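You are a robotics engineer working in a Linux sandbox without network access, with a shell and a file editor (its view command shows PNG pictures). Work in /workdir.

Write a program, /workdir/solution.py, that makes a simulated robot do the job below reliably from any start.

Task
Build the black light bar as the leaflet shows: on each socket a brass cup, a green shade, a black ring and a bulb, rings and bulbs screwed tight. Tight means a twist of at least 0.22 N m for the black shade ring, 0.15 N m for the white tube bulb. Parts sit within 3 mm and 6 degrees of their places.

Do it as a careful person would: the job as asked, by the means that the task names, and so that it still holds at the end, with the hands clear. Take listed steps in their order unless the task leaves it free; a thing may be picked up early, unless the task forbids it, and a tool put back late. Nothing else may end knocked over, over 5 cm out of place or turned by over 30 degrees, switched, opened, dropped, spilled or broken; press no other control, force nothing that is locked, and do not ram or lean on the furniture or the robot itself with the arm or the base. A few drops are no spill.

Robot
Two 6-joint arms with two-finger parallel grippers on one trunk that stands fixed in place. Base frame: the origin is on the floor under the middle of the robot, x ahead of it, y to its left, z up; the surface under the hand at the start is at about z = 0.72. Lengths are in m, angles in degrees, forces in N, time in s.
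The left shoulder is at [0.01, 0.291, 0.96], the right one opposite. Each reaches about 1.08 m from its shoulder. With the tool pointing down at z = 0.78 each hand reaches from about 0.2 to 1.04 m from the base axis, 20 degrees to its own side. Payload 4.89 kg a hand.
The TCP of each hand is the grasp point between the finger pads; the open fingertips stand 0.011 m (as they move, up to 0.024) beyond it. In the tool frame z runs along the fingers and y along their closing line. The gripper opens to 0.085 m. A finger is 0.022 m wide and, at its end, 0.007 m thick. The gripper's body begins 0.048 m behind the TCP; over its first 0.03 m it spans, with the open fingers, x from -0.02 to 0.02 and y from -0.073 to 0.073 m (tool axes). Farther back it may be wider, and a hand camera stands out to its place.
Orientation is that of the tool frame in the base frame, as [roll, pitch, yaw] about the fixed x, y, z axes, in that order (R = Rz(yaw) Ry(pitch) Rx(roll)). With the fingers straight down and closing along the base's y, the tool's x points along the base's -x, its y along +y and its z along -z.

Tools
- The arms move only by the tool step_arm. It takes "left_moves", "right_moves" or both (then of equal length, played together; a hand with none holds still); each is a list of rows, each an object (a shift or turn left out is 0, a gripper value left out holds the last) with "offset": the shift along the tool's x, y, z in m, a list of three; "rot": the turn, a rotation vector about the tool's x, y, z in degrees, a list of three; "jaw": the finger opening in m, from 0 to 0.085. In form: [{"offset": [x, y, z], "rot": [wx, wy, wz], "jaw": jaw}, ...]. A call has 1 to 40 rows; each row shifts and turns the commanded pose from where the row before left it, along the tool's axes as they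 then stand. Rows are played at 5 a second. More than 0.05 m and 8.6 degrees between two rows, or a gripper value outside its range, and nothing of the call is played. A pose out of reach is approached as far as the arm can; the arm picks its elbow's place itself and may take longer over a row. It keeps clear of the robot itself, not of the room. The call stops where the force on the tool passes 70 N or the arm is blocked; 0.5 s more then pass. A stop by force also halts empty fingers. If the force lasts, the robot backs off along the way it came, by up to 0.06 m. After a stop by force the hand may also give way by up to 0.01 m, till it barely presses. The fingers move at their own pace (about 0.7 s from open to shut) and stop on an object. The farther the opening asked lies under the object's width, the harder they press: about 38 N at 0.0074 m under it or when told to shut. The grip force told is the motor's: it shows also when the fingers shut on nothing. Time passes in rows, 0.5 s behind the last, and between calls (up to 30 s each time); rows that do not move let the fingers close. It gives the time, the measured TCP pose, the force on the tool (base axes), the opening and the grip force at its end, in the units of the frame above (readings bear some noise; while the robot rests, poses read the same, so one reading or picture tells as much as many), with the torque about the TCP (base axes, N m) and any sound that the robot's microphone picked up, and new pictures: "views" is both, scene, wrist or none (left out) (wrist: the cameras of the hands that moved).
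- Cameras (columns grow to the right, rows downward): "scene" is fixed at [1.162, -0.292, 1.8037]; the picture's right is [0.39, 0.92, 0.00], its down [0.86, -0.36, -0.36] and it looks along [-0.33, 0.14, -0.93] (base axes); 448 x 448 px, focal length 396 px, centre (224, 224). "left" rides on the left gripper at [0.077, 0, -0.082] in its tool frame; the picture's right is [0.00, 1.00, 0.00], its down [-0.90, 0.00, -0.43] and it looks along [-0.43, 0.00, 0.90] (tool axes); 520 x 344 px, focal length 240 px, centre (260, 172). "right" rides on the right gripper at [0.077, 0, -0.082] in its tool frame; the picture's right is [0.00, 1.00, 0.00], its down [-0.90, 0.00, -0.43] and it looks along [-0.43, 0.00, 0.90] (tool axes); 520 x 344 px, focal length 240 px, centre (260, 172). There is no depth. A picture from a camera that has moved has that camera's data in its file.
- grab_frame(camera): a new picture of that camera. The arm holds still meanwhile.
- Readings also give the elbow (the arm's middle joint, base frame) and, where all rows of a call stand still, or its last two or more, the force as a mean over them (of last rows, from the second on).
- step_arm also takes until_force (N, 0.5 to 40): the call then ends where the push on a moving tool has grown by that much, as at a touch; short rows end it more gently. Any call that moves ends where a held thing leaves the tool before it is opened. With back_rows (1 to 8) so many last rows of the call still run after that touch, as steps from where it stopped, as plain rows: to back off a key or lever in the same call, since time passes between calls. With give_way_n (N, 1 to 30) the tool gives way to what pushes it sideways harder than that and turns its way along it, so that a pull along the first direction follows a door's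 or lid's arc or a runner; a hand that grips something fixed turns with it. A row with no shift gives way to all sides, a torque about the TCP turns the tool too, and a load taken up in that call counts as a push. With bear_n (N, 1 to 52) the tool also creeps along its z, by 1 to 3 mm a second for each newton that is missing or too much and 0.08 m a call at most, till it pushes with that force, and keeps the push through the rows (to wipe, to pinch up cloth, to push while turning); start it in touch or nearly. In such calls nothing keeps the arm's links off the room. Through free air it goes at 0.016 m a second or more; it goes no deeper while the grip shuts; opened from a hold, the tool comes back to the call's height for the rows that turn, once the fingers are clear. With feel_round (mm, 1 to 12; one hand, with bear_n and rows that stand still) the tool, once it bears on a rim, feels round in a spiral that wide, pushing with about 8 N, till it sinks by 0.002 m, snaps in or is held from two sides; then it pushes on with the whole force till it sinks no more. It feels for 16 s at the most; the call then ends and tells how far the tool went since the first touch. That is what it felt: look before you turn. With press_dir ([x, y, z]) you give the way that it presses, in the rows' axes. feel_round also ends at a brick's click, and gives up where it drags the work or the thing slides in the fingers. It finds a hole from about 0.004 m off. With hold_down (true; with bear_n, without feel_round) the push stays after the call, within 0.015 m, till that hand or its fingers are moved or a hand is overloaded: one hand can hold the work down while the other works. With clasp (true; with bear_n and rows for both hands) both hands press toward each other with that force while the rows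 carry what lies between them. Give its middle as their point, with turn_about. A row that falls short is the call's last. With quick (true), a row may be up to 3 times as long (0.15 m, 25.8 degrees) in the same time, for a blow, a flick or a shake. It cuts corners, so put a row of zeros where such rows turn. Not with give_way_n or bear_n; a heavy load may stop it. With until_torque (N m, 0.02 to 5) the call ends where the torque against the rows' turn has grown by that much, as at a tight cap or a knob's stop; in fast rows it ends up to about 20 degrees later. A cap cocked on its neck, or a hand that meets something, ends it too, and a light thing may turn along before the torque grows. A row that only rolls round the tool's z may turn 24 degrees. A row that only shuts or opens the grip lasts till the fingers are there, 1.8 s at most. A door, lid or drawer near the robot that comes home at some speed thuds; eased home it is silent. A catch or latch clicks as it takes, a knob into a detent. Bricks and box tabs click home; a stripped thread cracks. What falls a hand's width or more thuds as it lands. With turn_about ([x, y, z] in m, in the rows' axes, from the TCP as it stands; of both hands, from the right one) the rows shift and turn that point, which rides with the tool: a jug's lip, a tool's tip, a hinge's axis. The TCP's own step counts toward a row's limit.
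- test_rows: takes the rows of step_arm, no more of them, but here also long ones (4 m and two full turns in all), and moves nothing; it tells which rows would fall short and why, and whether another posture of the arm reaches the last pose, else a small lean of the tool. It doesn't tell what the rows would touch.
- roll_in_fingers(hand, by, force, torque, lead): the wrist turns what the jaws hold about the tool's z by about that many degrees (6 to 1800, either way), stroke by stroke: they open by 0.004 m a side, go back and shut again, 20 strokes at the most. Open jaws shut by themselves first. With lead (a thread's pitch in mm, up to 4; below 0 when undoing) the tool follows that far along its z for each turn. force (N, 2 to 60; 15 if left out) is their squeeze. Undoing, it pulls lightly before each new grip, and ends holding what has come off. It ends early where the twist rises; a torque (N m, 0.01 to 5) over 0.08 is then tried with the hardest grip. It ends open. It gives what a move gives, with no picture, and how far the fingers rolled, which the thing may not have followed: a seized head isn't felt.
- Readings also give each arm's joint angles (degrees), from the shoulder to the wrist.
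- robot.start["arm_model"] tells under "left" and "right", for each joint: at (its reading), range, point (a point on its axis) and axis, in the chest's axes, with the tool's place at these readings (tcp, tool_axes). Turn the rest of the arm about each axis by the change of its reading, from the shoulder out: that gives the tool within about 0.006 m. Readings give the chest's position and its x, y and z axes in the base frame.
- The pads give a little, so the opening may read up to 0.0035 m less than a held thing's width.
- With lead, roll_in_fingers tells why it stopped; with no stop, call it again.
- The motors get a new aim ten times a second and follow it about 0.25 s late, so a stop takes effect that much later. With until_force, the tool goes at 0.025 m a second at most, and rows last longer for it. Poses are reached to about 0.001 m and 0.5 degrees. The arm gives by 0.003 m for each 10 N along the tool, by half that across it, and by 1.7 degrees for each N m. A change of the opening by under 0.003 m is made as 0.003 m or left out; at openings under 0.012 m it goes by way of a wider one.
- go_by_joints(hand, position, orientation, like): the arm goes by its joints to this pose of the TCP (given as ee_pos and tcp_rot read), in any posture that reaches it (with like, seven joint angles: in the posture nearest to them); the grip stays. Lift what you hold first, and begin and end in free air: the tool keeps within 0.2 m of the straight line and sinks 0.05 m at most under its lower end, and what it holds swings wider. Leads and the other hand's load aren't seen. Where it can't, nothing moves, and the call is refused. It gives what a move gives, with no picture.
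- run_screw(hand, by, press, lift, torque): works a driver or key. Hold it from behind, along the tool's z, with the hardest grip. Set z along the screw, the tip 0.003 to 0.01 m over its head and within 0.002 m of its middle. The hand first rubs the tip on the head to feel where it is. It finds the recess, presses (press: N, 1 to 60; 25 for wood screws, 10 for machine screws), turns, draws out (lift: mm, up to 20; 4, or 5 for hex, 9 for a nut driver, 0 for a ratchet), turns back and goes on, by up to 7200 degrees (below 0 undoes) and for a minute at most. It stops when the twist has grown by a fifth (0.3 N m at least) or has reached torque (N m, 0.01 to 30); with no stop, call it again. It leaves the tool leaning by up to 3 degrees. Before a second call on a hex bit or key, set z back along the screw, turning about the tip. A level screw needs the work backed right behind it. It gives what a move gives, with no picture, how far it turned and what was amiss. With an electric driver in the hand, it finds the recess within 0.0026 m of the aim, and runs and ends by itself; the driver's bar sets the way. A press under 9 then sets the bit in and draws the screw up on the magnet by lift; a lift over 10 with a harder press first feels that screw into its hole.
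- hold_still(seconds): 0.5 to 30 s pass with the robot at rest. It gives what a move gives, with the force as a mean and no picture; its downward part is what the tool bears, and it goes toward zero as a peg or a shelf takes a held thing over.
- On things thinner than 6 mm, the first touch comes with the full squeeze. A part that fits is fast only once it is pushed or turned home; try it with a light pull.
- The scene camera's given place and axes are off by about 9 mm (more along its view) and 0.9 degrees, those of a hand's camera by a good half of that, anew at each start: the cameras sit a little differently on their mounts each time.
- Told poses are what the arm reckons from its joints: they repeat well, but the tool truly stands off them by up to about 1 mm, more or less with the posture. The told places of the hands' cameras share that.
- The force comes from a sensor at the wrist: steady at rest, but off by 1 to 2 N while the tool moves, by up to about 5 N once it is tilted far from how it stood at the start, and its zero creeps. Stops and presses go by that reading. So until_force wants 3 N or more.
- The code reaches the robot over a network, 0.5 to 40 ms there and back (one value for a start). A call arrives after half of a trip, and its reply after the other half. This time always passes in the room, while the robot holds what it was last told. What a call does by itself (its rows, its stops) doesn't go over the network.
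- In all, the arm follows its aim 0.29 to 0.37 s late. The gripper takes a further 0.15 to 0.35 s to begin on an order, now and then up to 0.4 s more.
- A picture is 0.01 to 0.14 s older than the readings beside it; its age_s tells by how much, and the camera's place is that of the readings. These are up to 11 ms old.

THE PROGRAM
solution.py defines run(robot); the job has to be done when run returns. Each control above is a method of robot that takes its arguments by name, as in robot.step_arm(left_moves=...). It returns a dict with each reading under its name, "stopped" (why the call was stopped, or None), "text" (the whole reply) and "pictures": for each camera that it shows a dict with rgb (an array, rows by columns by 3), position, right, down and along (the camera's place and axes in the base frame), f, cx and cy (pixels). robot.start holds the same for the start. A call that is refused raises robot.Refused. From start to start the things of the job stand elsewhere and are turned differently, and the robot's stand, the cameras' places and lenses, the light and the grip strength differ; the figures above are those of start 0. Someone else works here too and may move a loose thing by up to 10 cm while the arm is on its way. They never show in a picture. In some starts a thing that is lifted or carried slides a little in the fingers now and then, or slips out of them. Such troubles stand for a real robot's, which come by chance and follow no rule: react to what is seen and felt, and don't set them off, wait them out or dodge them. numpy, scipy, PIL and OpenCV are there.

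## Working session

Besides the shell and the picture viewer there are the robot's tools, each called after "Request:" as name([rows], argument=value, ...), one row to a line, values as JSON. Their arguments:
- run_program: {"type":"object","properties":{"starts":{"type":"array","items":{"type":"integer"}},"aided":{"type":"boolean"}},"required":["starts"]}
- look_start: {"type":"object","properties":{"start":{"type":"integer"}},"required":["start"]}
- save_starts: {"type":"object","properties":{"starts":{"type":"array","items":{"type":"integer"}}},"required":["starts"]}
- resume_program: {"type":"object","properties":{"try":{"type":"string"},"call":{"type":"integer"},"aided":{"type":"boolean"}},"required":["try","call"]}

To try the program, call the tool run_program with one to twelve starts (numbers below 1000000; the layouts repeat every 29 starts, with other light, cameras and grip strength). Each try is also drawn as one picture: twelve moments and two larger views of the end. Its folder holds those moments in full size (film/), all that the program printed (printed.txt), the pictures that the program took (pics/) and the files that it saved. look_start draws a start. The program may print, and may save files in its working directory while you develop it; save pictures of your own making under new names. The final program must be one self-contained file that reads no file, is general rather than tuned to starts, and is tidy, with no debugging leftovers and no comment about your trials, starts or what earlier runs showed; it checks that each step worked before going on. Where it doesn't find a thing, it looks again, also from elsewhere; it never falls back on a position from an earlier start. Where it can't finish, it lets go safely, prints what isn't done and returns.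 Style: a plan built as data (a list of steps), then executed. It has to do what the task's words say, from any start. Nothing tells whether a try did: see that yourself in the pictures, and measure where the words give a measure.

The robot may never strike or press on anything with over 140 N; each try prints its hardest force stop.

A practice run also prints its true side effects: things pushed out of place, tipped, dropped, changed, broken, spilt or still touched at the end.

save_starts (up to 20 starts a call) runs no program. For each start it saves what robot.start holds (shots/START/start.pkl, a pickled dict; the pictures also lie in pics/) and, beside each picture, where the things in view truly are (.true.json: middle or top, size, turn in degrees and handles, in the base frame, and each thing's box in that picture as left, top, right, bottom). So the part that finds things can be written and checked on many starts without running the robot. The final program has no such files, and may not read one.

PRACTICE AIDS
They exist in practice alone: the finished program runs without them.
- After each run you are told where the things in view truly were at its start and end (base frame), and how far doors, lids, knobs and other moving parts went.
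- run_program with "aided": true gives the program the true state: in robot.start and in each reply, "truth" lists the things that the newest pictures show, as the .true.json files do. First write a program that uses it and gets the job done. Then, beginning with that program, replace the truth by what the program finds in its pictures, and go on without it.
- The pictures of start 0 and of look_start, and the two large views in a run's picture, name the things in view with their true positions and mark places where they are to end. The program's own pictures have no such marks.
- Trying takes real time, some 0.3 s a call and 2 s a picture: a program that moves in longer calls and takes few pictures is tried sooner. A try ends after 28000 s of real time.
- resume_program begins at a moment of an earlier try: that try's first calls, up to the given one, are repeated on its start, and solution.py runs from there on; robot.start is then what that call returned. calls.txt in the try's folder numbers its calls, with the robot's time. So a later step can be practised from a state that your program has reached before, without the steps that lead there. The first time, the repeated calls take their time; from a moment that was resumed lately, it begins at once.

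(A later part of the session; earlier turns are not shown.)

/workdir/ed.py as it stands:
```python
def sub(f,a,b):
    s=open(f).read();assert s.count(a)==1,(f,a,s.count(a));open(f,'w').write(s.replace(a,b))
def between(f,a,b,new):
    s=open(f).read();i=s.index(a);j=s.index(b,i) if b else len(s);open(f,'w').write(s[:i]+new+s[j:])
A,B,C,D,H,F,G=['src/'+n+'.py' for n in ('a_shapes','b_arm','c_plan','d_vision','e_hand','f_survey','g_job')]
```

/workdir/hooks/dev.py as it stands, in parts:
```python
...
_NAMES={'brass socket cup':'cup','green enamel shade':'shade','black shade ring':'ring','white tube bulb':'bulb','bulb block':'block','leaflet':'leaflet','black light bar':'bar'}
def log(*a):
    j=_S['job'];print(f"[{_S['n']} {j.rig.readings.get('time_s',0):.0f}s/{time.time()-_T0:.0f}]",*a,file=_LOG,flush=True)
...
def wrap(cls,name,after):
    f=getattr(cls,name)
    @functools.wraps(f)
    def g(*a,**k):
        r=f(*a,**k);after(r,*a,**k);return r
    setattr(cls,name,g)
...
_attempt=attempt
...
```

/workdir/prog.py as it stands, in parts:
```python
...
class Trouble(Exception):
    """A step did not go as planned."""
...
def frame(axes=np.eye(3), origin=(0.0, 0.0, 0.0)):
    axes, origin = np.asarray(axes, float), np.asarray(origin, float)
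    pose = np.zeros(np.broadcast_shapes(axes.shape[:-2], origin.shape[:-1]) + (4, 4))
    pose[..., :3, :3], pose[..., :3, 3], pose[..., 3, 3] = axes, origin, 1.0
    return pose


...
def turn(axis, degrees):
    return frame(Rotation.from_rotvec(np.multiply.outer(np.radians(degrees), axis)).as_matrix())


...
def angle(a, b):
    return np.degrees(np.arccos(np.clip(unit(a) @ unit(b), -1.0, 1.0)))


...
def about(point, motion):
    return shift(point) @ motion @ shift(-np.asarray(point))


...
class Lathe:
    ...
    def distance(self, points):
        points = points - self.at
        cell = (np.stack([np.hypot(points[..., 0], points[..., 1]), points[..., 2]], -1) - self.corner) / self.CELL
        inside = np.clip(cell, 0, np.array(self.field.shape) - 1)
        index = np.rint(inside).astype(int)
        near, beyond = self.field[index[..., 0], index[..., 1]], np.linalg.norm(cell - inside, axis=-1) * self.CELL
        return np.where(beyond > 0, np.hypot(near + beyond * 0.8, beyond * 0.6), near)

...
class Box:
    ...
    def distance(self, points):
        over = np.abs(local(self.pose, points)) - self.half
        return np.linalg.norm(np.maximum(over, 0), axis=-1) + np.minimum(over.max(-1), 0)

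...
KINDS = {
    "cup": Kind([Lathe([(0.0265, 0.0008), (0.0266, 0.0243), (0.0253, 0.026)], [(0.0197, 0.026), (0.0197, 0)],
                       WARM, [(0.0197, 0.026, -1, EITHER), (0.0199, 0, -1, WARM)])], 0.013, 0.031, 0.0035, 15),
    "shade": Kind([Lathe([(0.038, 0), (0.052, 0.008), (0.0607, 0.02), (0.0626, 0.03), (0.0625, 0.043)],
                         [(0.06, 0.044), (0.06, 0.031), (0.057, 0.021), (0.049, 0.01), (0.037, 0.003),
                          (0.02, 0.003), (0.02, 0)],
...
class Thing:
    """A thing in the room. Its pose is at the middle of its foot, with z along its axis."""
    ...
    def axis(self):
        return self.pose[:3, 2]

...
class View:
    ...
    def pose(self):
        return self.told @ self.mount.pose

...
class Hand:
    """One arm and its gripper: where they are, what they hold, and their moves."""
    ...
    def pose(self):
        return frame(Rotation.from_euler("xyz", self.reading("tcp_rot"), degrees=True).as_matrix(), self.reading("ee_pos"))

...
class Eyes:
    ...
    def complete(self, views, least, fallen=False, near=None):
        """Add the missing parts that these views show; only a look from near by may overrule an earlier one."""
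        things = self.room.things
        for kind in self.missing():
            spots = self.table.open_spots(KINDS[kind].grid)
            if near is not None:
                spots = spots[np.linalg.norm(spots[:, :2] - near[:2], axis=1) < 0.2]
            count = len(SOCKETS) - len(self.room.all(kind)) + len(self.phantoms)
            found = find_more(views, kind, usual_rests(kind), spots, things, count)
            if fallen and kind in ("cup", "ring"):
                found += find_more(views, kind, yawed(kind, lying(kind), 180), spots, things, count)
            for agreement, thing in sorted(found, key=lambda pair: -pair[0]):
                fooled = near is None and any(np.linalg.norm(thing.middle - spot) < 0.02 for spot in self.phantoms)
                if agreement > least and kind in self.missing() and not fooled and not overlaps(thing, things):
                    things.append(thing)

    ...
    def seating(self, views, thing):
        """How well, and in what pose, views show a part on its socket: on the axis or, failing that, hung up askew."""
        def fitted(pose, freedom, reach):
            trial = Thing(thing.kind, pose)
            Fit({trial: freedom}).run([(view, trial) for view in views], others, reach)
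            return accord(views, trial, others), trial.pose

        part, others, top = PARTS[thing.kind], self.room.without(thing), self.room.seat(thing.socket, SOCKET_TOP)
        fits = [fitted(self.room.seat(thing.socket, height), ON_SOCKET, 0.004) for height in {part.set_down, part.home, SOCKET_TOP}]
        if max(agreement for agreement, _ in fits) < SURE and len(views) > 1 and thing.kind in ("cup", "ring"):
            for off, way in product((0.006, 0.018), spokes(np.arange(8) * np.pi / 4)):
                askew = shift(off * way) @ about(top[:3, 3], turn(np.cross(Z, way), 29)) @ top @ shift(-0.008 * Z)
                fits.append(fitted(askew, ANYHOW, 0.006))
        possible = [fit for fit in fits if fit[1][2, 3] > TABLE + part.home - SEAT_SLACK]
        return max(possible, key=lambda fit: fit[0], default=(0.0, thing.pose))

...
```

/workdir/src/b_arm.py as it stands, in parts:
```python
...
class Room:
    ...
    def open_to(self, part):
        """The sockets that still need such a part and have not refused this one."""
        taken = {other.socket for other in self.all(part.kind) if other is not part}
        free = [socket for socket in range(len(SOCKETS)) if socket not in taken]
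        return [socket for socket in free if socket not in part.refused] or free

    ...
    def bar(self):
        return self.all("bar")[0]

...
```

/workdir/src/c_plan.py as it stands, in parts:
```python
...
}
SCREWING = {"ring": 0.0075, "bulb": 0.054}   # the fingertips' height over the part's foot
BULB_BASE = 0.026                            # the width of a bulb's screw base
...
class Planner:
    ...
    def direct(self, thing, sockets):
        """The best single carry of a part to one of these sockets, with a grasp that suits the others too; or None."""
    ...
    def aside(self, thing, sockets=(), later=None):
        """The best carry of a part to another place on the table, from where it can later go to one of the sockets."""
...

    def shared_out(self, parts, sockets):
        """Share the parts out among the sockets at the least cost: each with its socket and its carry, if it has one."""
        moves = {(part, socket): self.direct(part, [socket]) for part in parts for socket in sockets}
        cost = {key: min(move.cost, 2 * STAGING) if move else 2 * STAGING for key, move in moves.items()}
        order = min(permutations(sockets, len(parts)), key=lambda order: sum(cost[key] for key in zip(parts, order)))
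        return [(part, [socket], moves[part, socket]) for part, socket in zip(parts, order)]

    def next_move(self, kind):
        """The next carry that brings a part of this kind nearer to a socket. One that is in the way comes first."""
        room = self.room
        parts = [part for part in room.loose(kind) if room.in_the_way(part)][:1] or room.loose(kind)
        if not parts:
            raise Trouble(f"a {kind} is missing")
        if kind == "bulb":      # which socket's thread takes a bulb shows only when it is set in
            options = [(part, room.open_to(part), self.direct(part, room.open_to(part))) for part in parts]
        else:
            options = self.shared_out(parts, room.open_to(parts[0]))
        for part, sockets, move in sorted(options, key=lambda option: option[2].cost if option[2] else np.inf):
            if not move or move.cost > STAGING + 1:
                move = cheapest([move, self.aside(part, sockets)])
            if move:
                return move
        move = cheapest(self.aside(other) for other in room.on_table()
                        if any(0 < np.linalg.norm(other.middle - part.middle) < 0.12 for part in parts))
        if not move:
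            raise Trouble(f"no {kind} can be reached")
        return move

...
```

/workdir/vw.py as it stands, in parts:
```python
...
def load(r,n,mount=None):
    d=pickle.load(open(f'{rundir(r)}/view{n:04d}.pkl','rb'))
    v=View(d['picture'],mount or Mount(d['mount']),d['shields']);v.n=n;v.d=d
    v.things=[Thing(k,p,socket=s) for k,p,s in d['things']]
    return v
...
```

View /workdir/v/a.png

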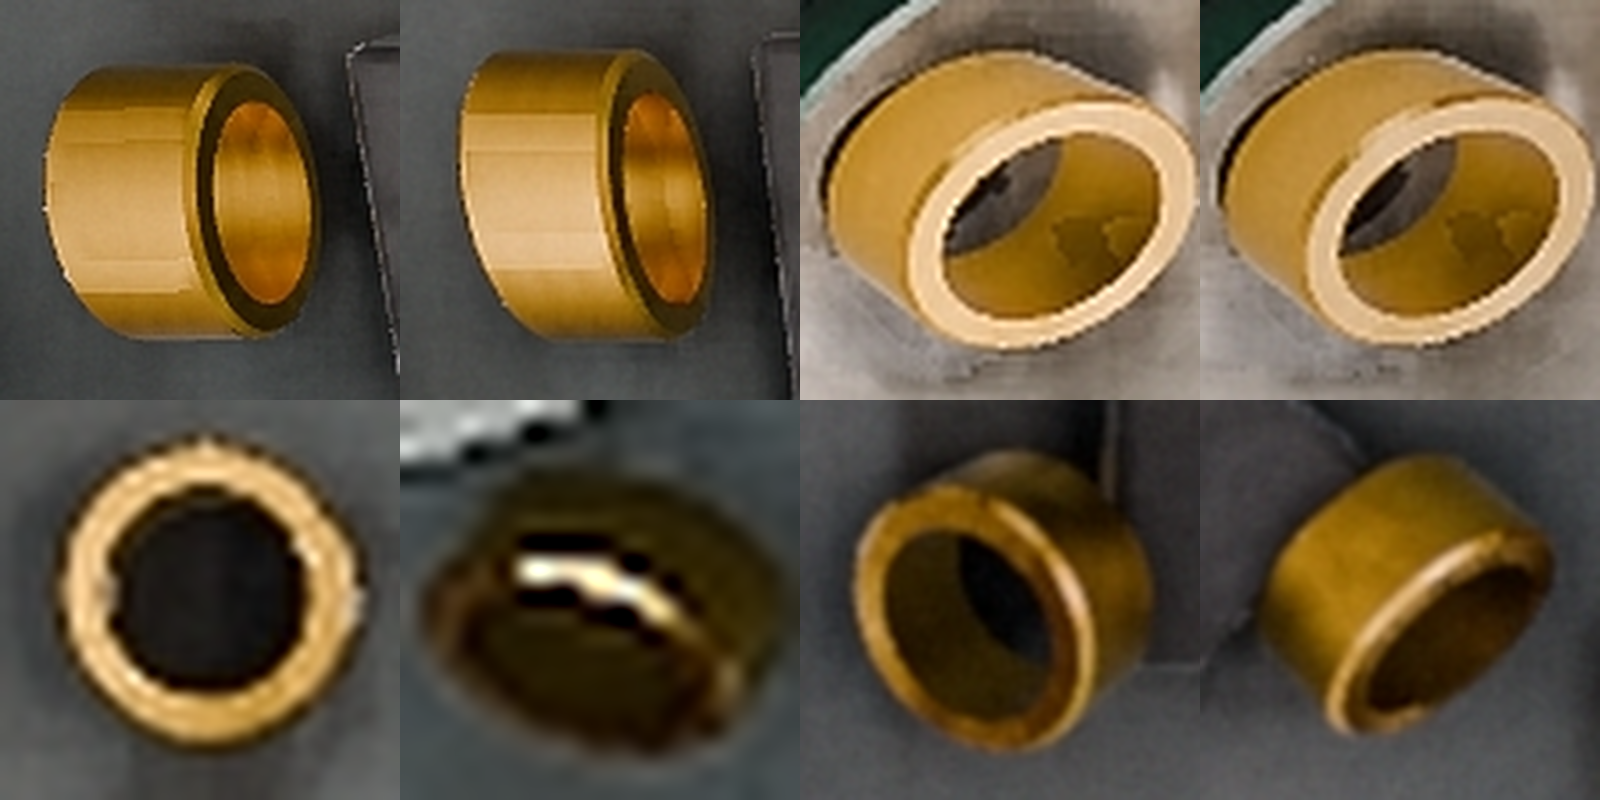

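```bash
cd /workdir && python3 - <<'E'
from ed import *
sub(C,'''    def shared_out(self, parts, sockets):''','''    def choose_top(self, part):
        """Cups and rings are alike at both ends, so one that has fallen over is taken by the end that is easier."""
        def cost(pose):
            part.pose, sockets = pose, self.room.open_to(part)
            move = self.direct(part, sockets) or self.aside(part, sockets)
            return move.cost if move else np.inf

        if part.kind in SLEEVES and part.socket is None and part.axis[2] < 0.8:
            part.pose = min(part.pose, part.pose @ about(KINDS[part.kind].middle * Z, turn(X, 180)), key=cost)

    def shared_out(self, parts, sockets):''')
sub(C,'''            raise Trouble(f"a {kind} is missing")
''','''            raise Trouble(f"a {kind} is missing")
        for part in parts:
            self.choose_top(part)
''')
sub(C,'''SCREWING = {"ring"''','''SLEEVES = ("cup", "ring")                    # plain tubes, which may fall over and roll
SCREWING = {"ring"''')
sub(F,'if fallen and kind in ("cup", "ring"):','if fallen and kind in SLEEVES:')
sub(F,'thing.kind in ("cup", "ring"):','thing.kind in SLEEVES:')
E
grep -n 'pose\[2, 2\]\|axis\[2\]' src/*.py | cut -c1-170
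cat > hooks/slip.py <<'E'
# practice only: drop parts on purpose to exercise the recovery
_Z={'left':None,'n':0,'rng':None}
_SLIPS=3;_P={'cup':.3,'shade':.3,'ring':.45,'bulb':.4}
def _arm(r,h,t,g,p):
    if _Z['rng'] is None: _Z['rng']=np.random.default_rng(int(abs(h.pose[0,3])*1e6))
    _Z['left']=_Z['rng'].uniform(.03,.13) if _Z['n']<_SLIPS and _Z['rng'].random()<_P[t.kind] else None
wrap(Hand,'grip',_arm)
_play=Hand.play
def play(self,rows,**o):
    if self.held and _Z['left'] is not None and not o:
        rows=[dict(r) for r in rows];p=self.pose;bar=self.room.bar
        for i,r in enumerate(rows):
            p=p@frame(Rotation.from_rotvec(r.get('rot',[0,0,0]),degrees=True).as_matrix(),r.get('offset',[0,0,0]))
            m=Thing(self.held.kind,p@np.linalg.inv(self.hold)).middle
            if 'offset' in r and np.any(r['offset']) and m[2]>.8 and bar.distance(m*(1,1,0)+.73*Z)<_Z['left']-.04:
                rows[max(i-2,0)]['jaw']=min(self.grasp.width+.03,.085);_Z['left']=None;_Z['n']+=1
                rows=rows[:i+1]+[Hand.STILL]*5;log('SLIP',self.held.kind,m);_Z['show']=self.held.kind;break
    return _play(self,rows,**o)
Hand.play=play
def _where(r,e):
    k=_Z.pop('show',None)
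    if k:
        seen={}
        for v in e.views:
            for x in pickle.load(open(f'view{v.n:04d}.pkl','rb'))['truth']:
                if _NAMES.get(x['name'])==k: seen[tuple(x['centre'])]=x['tilt']
        log('LANDED',k,seen)
wrap(Eyes,'tour',_where)
_fp=find_propped
def find_propped(v,k,s,kn):
    a,t=_fp(v,k,s,kn);log('PROPPED',k,round(a,2),t and (t.middle,round(angle(t.axis,Z))));return a,t
def attempt(job,step,tries=7):
    log(step.title);return _attempt(job,step,5)
E
python3 build.py hooks/dev.py hooks/slip.py; cat build.py
```

```text
src/c_plan.py:52:    part, upright, found = PARTS[kind], pose[2, 2] > 0.8, []
src/c_plan.py:219:        if part.kind in SLEEVES and part.socket is None and part.axis[2] < 0.8:
src/d_vision.py:271:    if not thing.dim or thing.axis[2] < 0.8 or views[0].close_to(thing):
src/d_vision.py:305:    if thing.kind == "bulb" and thing.axis[2] > 0.8:
src/f_survey.py:222:        in_block = thing.kind == "bulb" and thing.axis[2] > 0.8
src/g_job.py:239:    if thing.axis[2] > 0.8:
import glob,sys
src=''.join(open(f).read() for f in sorted(glob.glob('/workdir/src/*.py')))
open('/workdir/prog.py','w').write(src)
if len(sys.argv)>1:
    open('/workdir/solution.py','w').write(src+''.join('\n\n'+open(f).read() for f in sys.argv[1:] if f!='final'))
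```

Request:
run_program(starts=[360,361,362,363,364,365,366,367,368,369,370,371], aided=true)

```text
start 360: the program ran to its end; ended at 2084 s after 474 calls; force stops 0; side effects: none; picture: runs/043_start360/film.png
truly, at the start (base frame, m): brass socket cup middle [0.617, 0.534, 0.733], turned -30.0 degrees; green enamel shade middle [0.676, 0.253, 0.742], turned 176.0 degrees; brass socket cup middle [0.427, 0.419, 0.733], turned -97.0 degrees; green enamel shade middle [0.674, 0.097, 0.742], turned -89.0 degrees; brass socket cup middle [0.387, 0.282, 0.733], turned -36.0 degrees; green enamel shade middle [0.643, -0.045, 0.742], turned -90.0 degrees; black shade ring middle [0.721, 0.407, 0.728], turned -113.0 degrees; black shade ring middle [0.434, 0.503, 0.728], turned 170.0 degrees; black shade ring middle [0.623, 0.383, 0.728], turned 68.0 degrees; white tube bulb middle [0.793, -0.149, 0.742], turned 128.0 degrees; bulb block middle [0.57, -0.19, 0.732], turned -90.0 degrees; black light bar middle [0.5, 0.11, 0.757], turned -90.0 degrees; leaflet middle [0.863, 0.124, 0.853], turned -91.0 degrees
truly, at the end (base frame, m): green enamel shade middle [0.496, 0.261, 0.793], turned 172.0 degrees; brass socket cup middle [0.498, -0.04, 0.758], turned 80.0 degrees; green enamel shade middle [0.497, -0.039, 0.793], turned -108.0 degrees; green enamel shade middle [0.497, 0.11, 0.793], turned -75.0 degrees; black shade ring middle [0.497, 0.111, 0.782], turned -152.0 degrees; white tube bulb middle [0.496, 0.261, 0.823], turned -16.0 degrees; black shade ring middle [0.496, 0.261, 0.782], turned -146.0 degrees; white tube bulb middle [0.497, 0.111, 0.823], turned -47.0 degrees; black shade ring middle [0.497, -0.039,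 0.782], turned -41.0 degrees; white tube bulb middle [0.497, -0.039, 0.824], turned 9.0 degrees; short notched divider middle [0.485, -0.435, 0.748], turned -90.0 degrees; short notched divider middle [0.485, -0.475, 0.748], turned -90.0 degrees; long plain divider middle [0.485, -0.515, 0.748], turned -90.0 degrees; long notched divider middle [0.485, -0.555, 0.748], turned -90.0 degrees; divider rack middle [0.485, -0.515, 0.73], turned -90.0 degrees; long plain divider middle [0.485, -0.595, 0.748], turned -90.0 degrees
Trouble with 'put on the first cup': the cup slipped out of the left hand.
Trouble with 'put on the first cup': the cup slipped out of the left hand.
Trouble with 'put on the second cup': the cup slipped out of the left hand.
The light bar is built.

start 361: the program ran to its end; ended at 1615 s after 430 calls; force stops 0; side effects: none; picture: runs/043_start361/film.png
truly, at the start (base frame, m): brass socket cup middle [0.749, -0.609, 0.733], turned 81.0 degrees; green enamel shade middle [0.681, -0.377, 0.742], turned 16.0 degrees; brass socket cup middle [0.956, -0.601, 0.733], turned 172.0 degrees; green enamel shade middle [0.696, -0.206, 0.742], turned -10.0 degrees; brass socket cup middle [0.961, -0.503, 0.733], turned -115.0 degrees; green enamel shade middle [0.703, -0.049, 0.742], turned 87.0 degrees; black shade ring middle [0.664, -0.573, 0.728], turned 99.0 degrees; white tube bulb middle [0.924, 0.194, 0.742], turned 170.0 degrees; black shade ring middle [0.844, -0.492, 0.728], turned -21.0 degrees; white tube bulb middle [0.525, 0.104, 0.742], turned -153.0 degrees; black shade ring middle [0.861, -0.581, 0.728], turned 92.0 degrees; white tube bulb middle [0.794, 0.181, 0.742], turned -56.0 degrees; leaflet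 middle [0.479, -0.237, 0.853], turned 90.0 degrees; bulb block middle [0.78, 0.09, 0.732], turned 90.0 degrees
truly, at the end (base frame, m): brass socket cup middle [0.846, -0.36, 0.758], turned 162.0 degrees; green enamel shade middle [0.849, -0.21, 0.793], turned 33.0 degrees; brass socket cup middle [0.848, -0.21, 0.758], turned -129.0 degrees; green enamel shade middle [0.846, -0.36, 0.793], turned 16.0 degrees; green enamel shade middle [0.85, -0.061, 0.793], turned 83.0 degrees; black shade ring middle [0.817, -0.569, 0.748], turned 76.0 degrees; white tube bulb middle [0.924, 0.194, 0.742], turned 170.0 degrees; black shade ring middle [0.849, -0.061, 0.782], turned -80.0 degrees; white tube bulb middle [0.525, 0.104, 0.742], turned -153.0 degrees; black shade ring middle [0.846, -0.361, 0.782], turned 112.0 degrees; white tube bulb middle [0.794, 0.181, 0.742], turned -56.0 degrees; leaflet middle [0.479, -0.237, 0.853], turned 90.0 degrees; leaflet middle [0.491, 0.73, 0.853], turned 90.0 degrees; walnut cup peg middle [0.666, 0.47, 0.759], turned 90.0 degrees; walnut cup peg middle [0.666, 0.415, 0.759], turned 90.0 degrees; walnut cup peg middle [0.666, 0.36, 0.759], turned 90.0 degrees
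Trouble with 'put on the second shade': the shade slipped out of the right hand.
Trouble with 'put on the third shade': the shade slipped out of the right hand.
Trouble with 'put on the second ring': the ring slipped out of the right hand.
Trouble with 'put on the third ring': no ring can be reached.
Trouble with 'put on the third ring': no ring can be reached.
Trouble with 'put on the third ring': no ring can be reached.
Trouble with 'put on the third ring': no ring can be reached.
Trouble with 'put on the third ring': no ring can be reached.
Not done: put on the third ring; screw the third ring tight; put on the first bulb; screw the first bulb tight; put on the second bulb; screw the second bulb tight; put on the third bulb; screw the third bulb tight; move the hands clear.

start 362: the program ran to its end; ended at 1757 s after 401 calls; force stops 0; side effects: none; picture: runs/043_start362/film.png
truly, at the start (base frame, m): brass socket cup middle [0.685, -0.433, 0.733], turned 81.0 degrees; green enamel shade middle [0.634, -0.272, 0.742], turned 95.0 degrees; brass socket cup middle [0.844, -0.528, 0.733], turned -136.0 degrees; green enamel shade middle [0.657, -0.114, 0.742], turned 101.0 degrees; brass socket cup middle [0.878, -0.41, 0.733], turned 157.0 degrees; green enamel shade middle [0.649, 0.05, 0.742], turned 92.0 degrees; black shade ring middle [0.548, -0.522, 0.728], turned 114.0 degrees; white tube bulb middle [0.552, 0.253, 0.742], turned 97.0 degrees; black shade ring middle [0.77, -0.432, 0.728], turned -103.0 degrees; white tube bulb middle [0.892, 0.192, 0.742], turned 140.0 degrees; black shade ring middle [0.897, -0.19, 0.728], turned -3.0 degrees; white tube bulb middle [0.705, 0.331, 0.742], turned 77.0 degrees; leaflet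 middle [0.438, -0.092, 0.853], turned 94.0 degrees; bulb block middle [0.73, 0.19, 0.732], turned 90.0 degrees; black light bar middle [0.8, -0.11, 0.757], turned 90.0 degrees
truly, at the end (base frame, m): brass socket cup middle [0.796, 0.041, 0.758], turned 126.0 degrees; green enamel shade middle [0.795, -0.259, 0.793], turned 117.0 degrees; brass socket cup middle [0.796, -0.108, 0.758], turned -44.0 degrees; green enamel shade middle [0.795, -0.109, 0.793], turned 101.0 degrees; brass socket cup middle [0.796, -0.258, 0.758], turned 164.0 degrees; green enamel shade middle [0.795, 0.04, 0.793], turned 85.0 degrees; black shade ring middle [0.796, -0.108, 0.782], turned -170.0 degrees; white tube bulb middle [0.796, -0.258, 0.824], turned 121.0 degrees; black shade ring middle [0.796, -0.258, 0.782], turned -100.0 degrees; white tube bulb middle [0.796, -0.108, 0.824], turned 142.0 degrees; black shade ring middle [0.796, 0.042, 0.782], turned -170.0 degrees; white tube bulb middle [0.796, 0.042, 0.824], turned 124.0 degrees; walnut cup peg middle [0.616, 0.46, 0.759], turned 90.0 degrees; walnut cup peg middle [0.616, 0.515, 0.759], turned 90.0 degrees; walnut cup peg middle [0.616, 0.57, 0.759], turned 90.0 degrees; walnut cup peg middle [0.664, 0.46, 0.759], turned 90.0 degrees
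Trouble with 'put on the first shade': the shade slipped out of the right hand.
Trouble with 'put on the first ring': the ring slipped out of the right hand.
Trouble with 'put on the third ring': the ring slipped out of the right hand.
The light bar is built.

start 363: the program ran to its end; ended at 1283 s after 356 calls; force stops 0; side effects: none; picture: runs/043_start363/film.png
truly, at the start (base frame, m): brass socket cup middle [0.712, -0.383, 0.733], turned 21.0 degrees; green enamel shade middle [0.681, -0.26, 0.742], turned 98.0 degrees; brass socket cup middle [0.817, -0.427, 0.733], turned 173.0 degrees; green enamel shade middle [0.713, -0.105, 0.742], turned 86.0 degrees; brass socket cup middle [0.952, -0.295, 0.733], turned 175.0 degrees; green enamel shade middle [0.719, 0.058, 0.742], turned 92.0 degrees; black shade ring middle [0.764, -0.519, 0.728], turned 43.0 degrees; white tube bulb middle [0.972, 0.221, 0.742], turned -6.0 degrees; black shade ring middle [0.952, -0.422, 0.728], turned 47.0 degrees; white tube bulb middle [0.768, 0.31, 0.742], turned 116.0 degrees; black shade ring middle [0.891, -0.538, 0.728], turned 102.0 degrees; white tube bulb middle [0.573, 0.172, 0.742], turned 31.0 degrees; leaflet middle [0.493, -0.119, 0.853], turned 91.0 degrees; bulb block middle [0.78, 0.19, 0.732], turned 90.0 degrees
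truly, at the end (base frame, m): brass socket cup middle [0.849, -0.261, 0.758], turned 37.0 degrees; green enamel shade middle [0.85, -0.111, 0.793], turned 120.0 degrees; brass socket cup middle [0.849, 0.04, 0.758], turned -130.0 degrees; green enamel shade middle [0.851, 0.039, 0.793], turned 111.0 degrees; green enamel shade middle [0.849, -0.262, 0.793], turned 84.0 degrees; black shade ring middle [0.849, -0.11, 0.782], turned 120.0 degrees; white tube bulb middle [0.972, 0.221, 0.742], turned -6.0 degrees; black shade ring middle [0.848, -0.26, 0.782], turned 56.0 degrees; white tube bulb middle [0.768, 0.31, 0.742], turned 116.0 degrees; black shade ring middle [0.932, -0.187, 0.728], turned 167.0 degrees; white tube bulb middle [0.573, 0.172, 0.742], turned 31.0 degrees; walnut cup peg middle [0.666, 0.46, 0.759], turned 90.0 degrees; walnut cup peg middle [0.666, 0.515, 0.759], turned 90.0 degrees; walnut cup peg middle [0.666, 0.57, 0.759], turned 90.0 degrees
Trouble with 'put on the second shade': the fingers found 0 mm where the shade should be.
Trouble with 'put on the third shade': the shade slipped out of the right hand.
Trouble with 'put on the third ring': the ring slipped out of the right hand.
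Trouble with 'put on the third ring': no ring can be reached.
Trouble with 'put on the third ring': no ring can be reached.
Trouble with 'put on the third ring': no ring can be reached.
Trouble with 'put on the third ring': no ring can be reached.
Not done: put on the third ring; screw the third ring tight; put on the first bulb; screw the first bulb tight; put on the second bulb; screw the second bulb tight; put on the third bulb; screw the third bulb tight; move the hands clear.

start 364: the program ran to its end; ended at 1879 s after 435 calls; force stops 0; side effects: none; picture: runs/043_start364/film.png
truly, at the start (base frame, m): brass socket cup middle [0.772, -0.418, 0.733], turned 93.0 degrees; green enamel shade middle [0.64, -0.263, 0.742], turned 90.0 degrees; brass socket cup middle [0.555, -0.497, 0.733], turned -41.0 degrees; green enamel shade middle [0.661, -0.117, 0.742], turned 93.0 degrees; brass socket cup middle [0.87, -0.544, 0.733], turned -9.0 degrees; green enamel shade middle [0.631, 0.074, 0.742], turned 93.0 degrees; black shade ring middle [0.861, -0.382, 0.728], turned -33.0 degrees; white tube bulb middle [0.544, 0.231, 0.742], turned -57.0 degrees; black shade ring middle [0.763, -0.528, 0.728], turned 125.0 degrees; white tube bulb middle [0.91, -0.063, 0.742], turned 89.0 degrees; black shade ring middle [0.578, -0.393, 0.728], turned 178.0 degrees; white tube bulb middle [0.716, 0.305, 0.742], turned 95.0 degrees; leaflet middle [0.432, -0.127, 0.853], turned 85.0 degrees; bulb block middle [0.73, 0.19, 0.732], turned 90.0 degrees
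truly, at the end (base frame, m): brass socket cup middle [0.798, -0.26, 0.758], turned 106.0 degrees; green enamel shade middle [0.798, -0.259, 0.793], turned 78.0 degrees; brass socket cup middle [0.797, -0.11, 0.758], turned 44.0 degrees; green enamel shade middle [0.798, -0.109, 0.793], turned 100.0 degrees; brass socket cup middle [0.798, 0.04, 0.758], turned 95.0 degrees; green enamel shade middle [0.799, 0.04, 0.793], turned 87.0 degrees; black shade ring middle [0.798, -0.11, 0.782], turned -123.0 degrees; white tube bulb middle [0.797, -0.26, 0.824], turned -179.0 degrees; black shade ring middle [0.799, 0.04, 0.782], turned -153.0 degrees; white tube bulb middle [0.798, -0.11, 0.824], turned 131.0 degrees; black shade ring middle [0.797, -0.26, 0.782], turned 142.0 degrees; white tube bulb middle [0.799, 0.04, 0.824], turned 128.0 degrees; leaflet middle [0.432, -0.127, 0.853], turned 85.0 degrees; peg block middle [0.64, 0.515, 0.728], turned 90.0 degrees
Trouble with 'put on the second shade': the shade slipped out of the right hand.
Trouble with 'put on the first ring': the ring slipped out of the right hand.
Trouble with 'put on the second bulb': the bulb slipped out of the left hand.
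The light bar is built.

start 365: the program ran to its end; ended at 1864 s after 447 calls; force stops 0; side effects: none; picture: runs/043_start365/film.png
truly, at the start (base frame, m): brass socket cup middle [0.976, -0.204, 0.733], turned -120.0 degrees; green enamel shade middle [0.696, -0.261, 0.742], turned 88.0 degrees; brass socket cup middle [0.961, -0.36, 0.733], turned 93.0 degrees; green enamel shade middle [0.695, -0.097, 0.742], turned 92.0 degrees; brass socket cup middle [0.868, -0.436, 0.733], turned -159.0 degrees; green enamel shade middle [0.696, 0.059, 0.742], turned 92.0 degrees; black shade ring middle [0.574, -0.324, 0.728], turned 117.0 degrees; white tube bulb middle [0.864, 0.296, 0.742], turned 53.0 degrees; black shade ring middle [0.696, -0.401, 0.728], turned 63.0 degrees; white tube bulb middle [0.814, 0.177, 0.775], turned 94.0 degrees; black shade ring middle [0.699, -0.509, 0.728], turned -110.0 degrees; white tube bulb middle [0.705, 0.313, 0.742], turned 67.0 degrees; leaflet middle [0.492, -0.055, 0.853], turned 86.0 degrees; bulb block middle [0.814, 0.177, 0.732], turned 94.0 degrees; walnut cup peg middle [0.666, 0.46, 0.759], turned 90.0 degrees; black light bar middle [0.85, -0.11, 0.757], turned 90.0 degrees
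truly, at the end (base frame, m): green enamel shade middle [0.847, -0.111, 0.793], turned 97.0 degrees; brass socket cup middle [0.848, -0.261, 0.758], turned 146.0 degrees; green enamel shade middle [0.848, 0.041, 0.793], turned 108.0 degrees; brass socket cup middle [0.848, 0.04, 0.758], turned -133.0 degrees; green enamel shade middle [0.847, -0.259, 0.793], turned 62.0 degrees; black shade ring middle [0.848, -0.26, 0.782], turned 104.0 degrees; white tube bulb middle [0.848, -0.26, 0.824], turned 159.0 degrees; black shade ring middle [0.848, -0.11, 0.782], turned 26.0 degrees; white tube bulb middle [0.848, -0.11, 0.824], turned 55.0 degrees; black shade ring middle [0.848, 0.04, 0.782], turned -20.0 degrees; white tube bulb middle [0.848, 0.04, 0.824], turned 140.0 degrees; walnut cup peg middle [0.666, 0.46, 0.759], turned 90.0 degrees
Trouble with 'put on the first cup': the fingers found 40 mm where the cup should be.
Trouble with 'put on the first cup': the cup slipped out of the right hand.
Trouble with 'put on the second cup': the cup slipped out of the right hand.
Trouble with 'put on the second cup': the cup slipped out of the right hand.
The light bar is built.

start 366: the program ran to its end; ended at 2035 s after 475 calls; force stops 0; side effects: none; picture: runs/043_start366/film.png
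truly, at the start (base frame, m): brass socket cup middle [0.714, -0.428, 0.733], turned 98.0 degrees; green enamel shade middle [0.716, -0.313, 0.742], turned 92.0 degrees; brass socket cup middle [0.911, -0.594, 0.733], turned -157.0 degrees; green enamel shade middle [0.695, -0.165, 0.742], turned 89.0 degrees; brass socket cup middle [0.794, -0.438, 0.733], turned -97.0 degrees; green enamel shade middle [0.706, -0.015, 0.742], turned 176.0 degrees; black shade ring middle [0.537, -0.511, 0.728], turned 7.0 degrees; white tube bulb middle [0.543, 0.132, 0.742], turned -12.0 degrees; black shade ring middle [0.809, -0.537, 0.728], turned -105.0 degrees; white tube bulb middle [0.596, 0.136, 0.742], turned 175.0 degrees; black shade ring middle [0.971, -0.354, 0.728], turned 60.0 degrees; white tube bulb middle [0.828, 0.289, 0.742], turned 105.0 degrees; leaflet middle [0.488, -0.242, 0.853], turned 97.0 degrees; bulb block middle [0.78, 0.14, 0.732], turned 90.0 degrees
truly, at the end (base frame, m): brass socket cup middle [0.847, -0.162, 0.758], turned 151.0 degrees; green enamel shade middle [0.846, -0.31, 0.793], turned 94.0 degrees; brass socket cup middle [0.847, -0.011, 0.758], turned -53.0 degrees; green enamel shade middle [0.848, -0.011, 0.793], turned 124.0 degrees; brass socket cup middle [0.847, -0.311, 0.758], turned -55.0 degrees; green enamel shade middle [0.847, -0.16, 0.793], turned 164.0 degrees; black shade ring middle [0.847, -0.011, 0.782], turned -20.0 degrees; white tube bulb middle [0.848, -0.311, 0.824], turned 117.0 degrees; black shade ring middle [0.848, -0.311, 0.782], turned -35.0 degrees; white tube bulb middle [0.847, -0.161, 0.824], turned 130.0 degrees; black shade ring middle [0.847, -0.161, 0.782], turned -142.0 degrees; white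 tube bulb middle [0.847, -0.011, 0.824], turned 129.0 degrees; leaflet middle [0.488, -0.242, 0.853], turned 97.0 degrees; walnut cup peg middle [0.666, 0.465, 0.759], turned 90.0 degrees; walnut cup peg middle [0.666, 0.41, 0.759], turned 90.0 degrees; leaflet middle [0.491, 0.78, 0.853], turned 90.0 degrees
Trouble with 'put on the first cup': the cup slipped out of the right hand.
Trouble with 'put on the second shade': the shade slipped out of the right hand.
Trouble with 'put on the second shade': the shade slipped out of the right hand.
Trouble with 'put on the third ring': no free way for the right arm.
Trouble with 'put on the third ring': no free way for the right arm.
The light bar is built.

start 367: the program ran to its end; ended at 2006 s after 478 calls; force stops 0; side effects: none; picture: runs/043_start367/film.png
truly, at the start (base frame, m): brass socket cup middle [0.683, 0.441, 0.733], turned -144.0 degrees; green enamel shade middle [0.655, 0.271, 0.742], turned -95.0 degrees; brass socket cup middle [0.563, 0.419, 0.733], turned 75.0 degrees; green enamel shade middle [0.661, 0.104, 0.742], turned -89.0 degrees; brass socket cup middle [0.385, 0.194, 0.733], turned 35.0 degrees; green enamel shade middle [0.646, -0.069, 0.742], turned -89.0 degrees; black shade ring middle [0.511, 0.518, 0.728], turned 63.0 degrees; white tube bulb middle [0.785, -0.242, 0.742], turned -111.0 degrees; black shade ring middle [0.385, 0.322, 0.728], turned 41.0 degrees; white tube bulb middle [0.605, -0.317, 0.742], turned 26.0 degrees; black shade ring middle [0.844, 0.505, 0.728], turned -53.0 degrees; white tube bulb middle [0.44, -0.29, 0.742], turned -148.0 degrees; bulb block middle [0.57, -0.19, 0.732], turned -90.0 degrees; black light bar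 middle [0.5, 0.11, 0.757], turned -90.0 degrees
truly, at the end (base frame, m): brass socket cup middle [0.497, -0.04, 0.758], turned 132.0 degrees; green enamel shade middle [0.498, 0.259, 0.793], turned -118.0 degrees; green enamel shade middle [0.498, 0.109, 0.793], turned -72.0 degrees; green enamel shade middle [0.497, -0.04, 0.793], turned -91.0 degrees; black shade ring middle [0.499, 0.109, 0.782], turned -149.0 degrees; white tube bulb middle [0.5, 0.259, 0.824], turned -29.0 degrees; black shade ring middle [0.497, -0.041, 0.782], turned -12.0 degrees; white tube bulb middle [0.499, 0.109, 0.824], turned -41.0 degrees; black shade ring middle [0.5, 0.259, 0.782], turned 0.0 degrees; white tube bulb middle [0.497, -0.041, 0.824], turned -13.0 degrees; short notched divider middle [0.485, -0.435, 0.748], turned -90.0 degrees; short notched divider middle [0.485, -0.475, 0.748], turned -90.0 degrees; long plain divider middle [0.485, -0.515, 0.748], turned -90.0 degrees; long notched divider middle [0.485, -0.555, 0.748], turned -90.0 degrees; divider rack middle [0.485, -0.515, 0.73], turned -90.0 degrees; long plain divider middle [0.485, -0.595, 0.748], turned -90.0 degrees
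Trouble with 'put on the second cup': the cup slipped out of the left hand.
Trouble with 'put on the second shade': the shade slipped out of the left hand.
Trouble with 'put on the second ring': the ring slipped out of the left hand.
The light bar is built.

start 368: the program ran to its end; ended at 1792 s after 401 calls; force stops 0; side effects: none; picture: runs/043_start368/film.png
truly, at the start (base frame, m): brass socket cup middle [0.708, -0.373, 0.733], turned -63.0 degrees; green enamel shade middle [0.765, -0.252, 0.742], turned 90.0 degrees; brass socket cup middle [0.85, -0.396, 0.733], turned -5.0 degrees; green enamel shade middle [0.757, -0.11, 0.742], turned 90.0 degrees; brass socket cup middle [1.008, -0.381, 0.733], turned 92.0 degrees; green enamel shade middle [0.738, 0.057, 0.742], turned 75.0 degrees; black shade ring middle [0.672, -0.486, 0.728], turned -156.0 degrees; white tube bulb middle [1.001, 0.175, 0.742], turned -130.0 degrees; black shade ring middle [0.819, -0.477, 0.728], turned -110.0 degrees; white tube bulb middle [0.793, 0.281, 0.742], turned -82.0 degrees; black shade ring middle [0.977, -0.503, 0.728], turned -4.0 degrees; white tube bulb middle [0.945, 0.271, 0.742], turned -63.0 degrees; leaflet middle [0.54, -0.163, 0.853], turned 93.0 degrees; bulb block middle [0.83, 0.19, 0.732], turned 90.0 degrees
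truly, at the end (base frame, m): brass socket cup middle [0.898, -0.259, 0.758], turned -16.0 degrees; green enamel shade middle [0.9, -0.109, 0.793], turned 82.0 degrees; green enamel shade middle [0.901, 0.04, 0.793], turned 131.0 degrees; green enamel shade middle [0.898, -0.259, 0.793], turned 41.0 degrees; black shade ring middle [0.898, -0.26, 0.782], turned 60.0 degrees; white tube bulb middle [0.898, -0.26, 0.824], turned 133.0 degrees; black shade ring middle [0.9, -0.11, 0.782], turned -36.0 degrees; white tube bulb middle [0.9, -0.11, 0.824], turned 103.0 degrees; black shade ring middle [0.902, 0.04, 0.782], turned 38.0 degrees; white tube bulb middle [0.902, 0.04, 0.824], turned 133.0 degrees; leaflet middle [0.54, -0.163, 0.853], turned 93.0 degrees
Trouble with 'put on the third cup': the cup slipped out of the right hand.
Trouble with 'put on the third cup': the cup slipped out of the right hand.
Trouble with 'put on the third cup': the cup slipped out of the right hand.
The light bar is built.

start 369: the program ran to its end; ended at 1995 s after 459 calls; force stops 0; side effects: none; picture: runs/043_start369/film.png
truly, at the start (base frame, m): brass socket cup middle [0.644, -0.379, 0.733], turned -35.0 degrees; green enamel shade middle [0.659, -0.257, 0.742], turned 94.0 degrees; brass socket cup middle [0.465, -0.443, 0.733], turned -30.0 degrees; green enamel shade middle [0.627, -0.08, 0.742], turned 91.0 degrees; brass socket cup middle [0.86, -0.39, 0.733], turned 63.0 degrees; green enamel shade middle [0.645, 0.074, 0.742], turned 177.0 degrees; black shade ring middle [0.768, -0.381, 0.728], turned -66.0 degrees; white tube bulb middle [0.897, 0.182, 0.742], turned -167.0 degrees; black shade ring middle [0.602, -0.51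, 0.728], turned 5.0 degrees; white tube bulb middle [0.698, 0.253, 0.742], turned -119.0 degrees; black shade ring middle [0.888, -0.49, 0.728], turned -82.0 degrees; white tube bulb middle [0.909, 0.046, 0.742], turned -90.0 degrees; bulb block middle [0.73, 0.19, 0.732], turned 90.0 degrees; leaflet middle [0.43, -0.106, 0.853], turned 88.0 degrees; walnut cup peg middle [0.616, 0.46, 0.759], turned 90.0 degrees; walnut cup peg middle [0.664, 0.46, 0.759], turned 90.0 degrees
truly, at the end (base frame, m): green enamel shade middle [0.797, 0.04, 0.793], turned 120.0 degrees; brass socket cup middle [0.796, -0.258, 0.758], turned -11.0 degrees; green enamel shade middle [0.796, -0.257, 0.793], turned 71.0 degrees; brass socket cup middle [0.797, 0.041, 0.758], turned 96.0 degrees; green enamel shade middle [0.797, -0.109, 0.793], turned 162.0 degrees; black shade ring middle [0.797, 0.042, 0.782], turned -76.0 degrees; white tube bulb middle [0.796, -0.258, 0.824], turned 110.0 degrees; black shade ring middle [0.796, -0.258, 0.782], turned 54.0 degrees; white tube bulb middle [0.797, -0.108, 0.824], turned 110.0 degrees; black shade ring middle [0.797, -0.108, 0.782], turned -79.0 degrees; white tube bulb middle [0.797, 0.042, 0.824], turned 147.0 degrees; walnut cup peg middle [0.616, 0.46, 0.759], turned 90.0 degrees; walnut cup peg middle [0.664, 0.46, 0.759], turned 90.0 degrees; peg block middle [0.64, 0.515, 0.728], turned 90.0 degrees; leaflet middle [0.43, -0.106, 0.853], turned 88.0 degrees
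Trouble with 'put on the second ring': the ring slipped out of the right hand.
Trouble with 'put on the second bulb': the bulb holds fast on its socket.
Trouble with 'put on the third bulb': the bulb slipped out of the left hand.
Trouble with 'put on the third bulb': the bulb slipped out of the left hand.
The light bar is built.

start 370: the program ran to its end; ended at 1876 s after 422 calls; force stops 0; side effects: none; picture: runs/043_start370/film.png
truly, at the start (base frame, m): brass socket cup middle [0.633, -0.495, 0.733], turned -80.0 degrees; green enamel shade middle [0.745, -0.364, 0.742], turned 103.0 degrees; brass socket cup middle [1.007, -0.388, 0.733], turned -93.0 degrees; green enamel shade middle [0.708, -0.202, 0.742], turned 91.0 degrees; brass socket cup middle [0.979, -0.494, 0.733], turned -27.0 degrees; green enamel shade middle [0.707, -0.023, 0.742], turned -90.0 degrees; black shade ring middle [0.751, -0.537, 0.728], turned 0.0 degrees; white tube bulb middle [0.877, 0.215, 0.742], turned 120.0 degrees; black shade ring middle [0.864, -0.486, 0.728], turned -4.0 degrees; white tube bulb middle [0.687, 0.188, 0.742], turned -113.0 degrees; black shade ring middle [1.005, -0.656, 0.728], turned -117.0 degrees; white tube bulb middle [0.999, -0.197, 0.742], turned 28.0 degrees; leaflet middle [0.524, -0.215, 0.853], turned 91.0 degrees; bulb block middle [0.83, 0.09, 0.732], turned 90.0 degrees
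truly, at the end (base frame, m): green enamel shade middle [0.897, -0.06, 0.793], turned 101.0 degrees; green enamel shade middle [0.898, -0.21, 0.793], turned 89.0 degrees; brass socket cup middle [0.898, -0.36, 0.758], turned -5.0 degrees; green enamel shade middle [0.897, -0.36, 0.793], turned -118.0 degrees; black shade ring middle [0.897, -0.36, 0.782], turned 45.0 degrees; white tube bulb middle [0.897, -0.36, 0.824], turned 143.0 degrees; black shade ring middle [0.898, -0.21, 0.782], turned -57.0 degrees; white tube bulb middle [0.898, -0.21, 0.824], turned 110.0 degrees; black shade ring middle [0.898, -0.06, 0.782], turned -76.0 degrees; white tube bulb middle [0.898, -0.06, 0.824], turned -153.0 degrees; leaflet middle [0.524, -0.215, 0.853], turned 91.0 degrees
Trouble with 'put on the first cup': the cup slipped out of the right hand.
Trouble with 'put on the second cup': the cup slipped out of the right hand.
Trouble with 'put on the second cup': the cup slipped out of the right hand.
The light bar is built.

start 371: the program ran to its end; ended at 1825 s after 421 calls; force stops 0; side effects: none; picture: runs/043_start371/film.png
truly, at the start (base frame, m): brass socket cup middle [0.663, -0.411, 0.733], turned 74.0 degrees; green enamel shade middle [0.657, -0.265, 0.742], turned 90.0 degrees; brass socket cup middle [0.594, -0.528, 0.733], turned -104.0 degrees; green enamel shade middle [0.652, -0.106, 0.742], turned 90.0 degrees; brass socket cup middle [0.8, -0.416, 0.733], turned -148.0 degrees; green enamel shade middle [0.657, 0.045, 0.742], turned 90.0 degrees; black shade ring middle [0.896, -0.397, 0.728], turned 122.0 degrees; white tube bulb middle [0.889, 0.27, 0.742], turned 180.0 degrees; black shade ring middle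 [0.912, -0.187, 0.728], turned -117.0 degrees; white tube bulb middle [0.796, 0.311, 0.742], turned 51.0 degrees; black shade ring middle [0.888, -0.558, 0.728], turned -6.0 degrees; white tube bulb middle [0.59, 0.196, 0.775], turned 78.0 degrees; bulb block middle [0.673, 0.178, 0.732], turned 78.0 degrees; leaflet middle [0.43, -0.207, 0.853], turned 91.0 degrees; walnut cup peg middle [0.664, 0.46, 0.759], turned 90.0 degrees; walnut cup peg middle [0.616, 0.46, 0.759], turned 90.0 degrees
truly, at the end (base frame, m): green enamel shade middle [0.798, -0.11, 0.793], turned 97.0 degrees; brass socket cup middle [0.798, 0.04, 0.758], turned 8.0 degrees; green enamel shade middle [0.797, -0.26, 0.793], turned 71.0 degrees; brass socket cup middle [0.798, -0.11, 0.758], turned -125.0 degrees; green enamel shade middle [0.799, 0.04, 0.793], turned 86.0 degrees; black shade ring middle [0.799, 0.04, 0.782], turned 140.0 degrees; white tube bulb middle [0.798, -0.26, 0.824], turned 124.0 degrees; black shade ring middle [0.798, -0.26, 0.782], turned 22.0 degrees; white tube bulb middle [0.798, -0.11, 0.824], turned 123.0 degrees; black shade ring middle [0.798, -0.11, 0.782], turned 65.0 degrees; white tube bulb middle [0.799, 0.04, 0.824], turned 73.0 degrees; leaflet middle [0.43, -0.207, 0.853], turned 91.0 degrees; peg block middle [0.64, 0.515, 0.728], turned 90.0 degrees
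Trouble with 'put on the first cup': the cup slipped out of the right hand.
Trouble with 'put on the first cup': the cup slipped out of the right hand.
Trouble with 'put on the second ring': the ring slipped out of the right hand.
The light bar is built.
```

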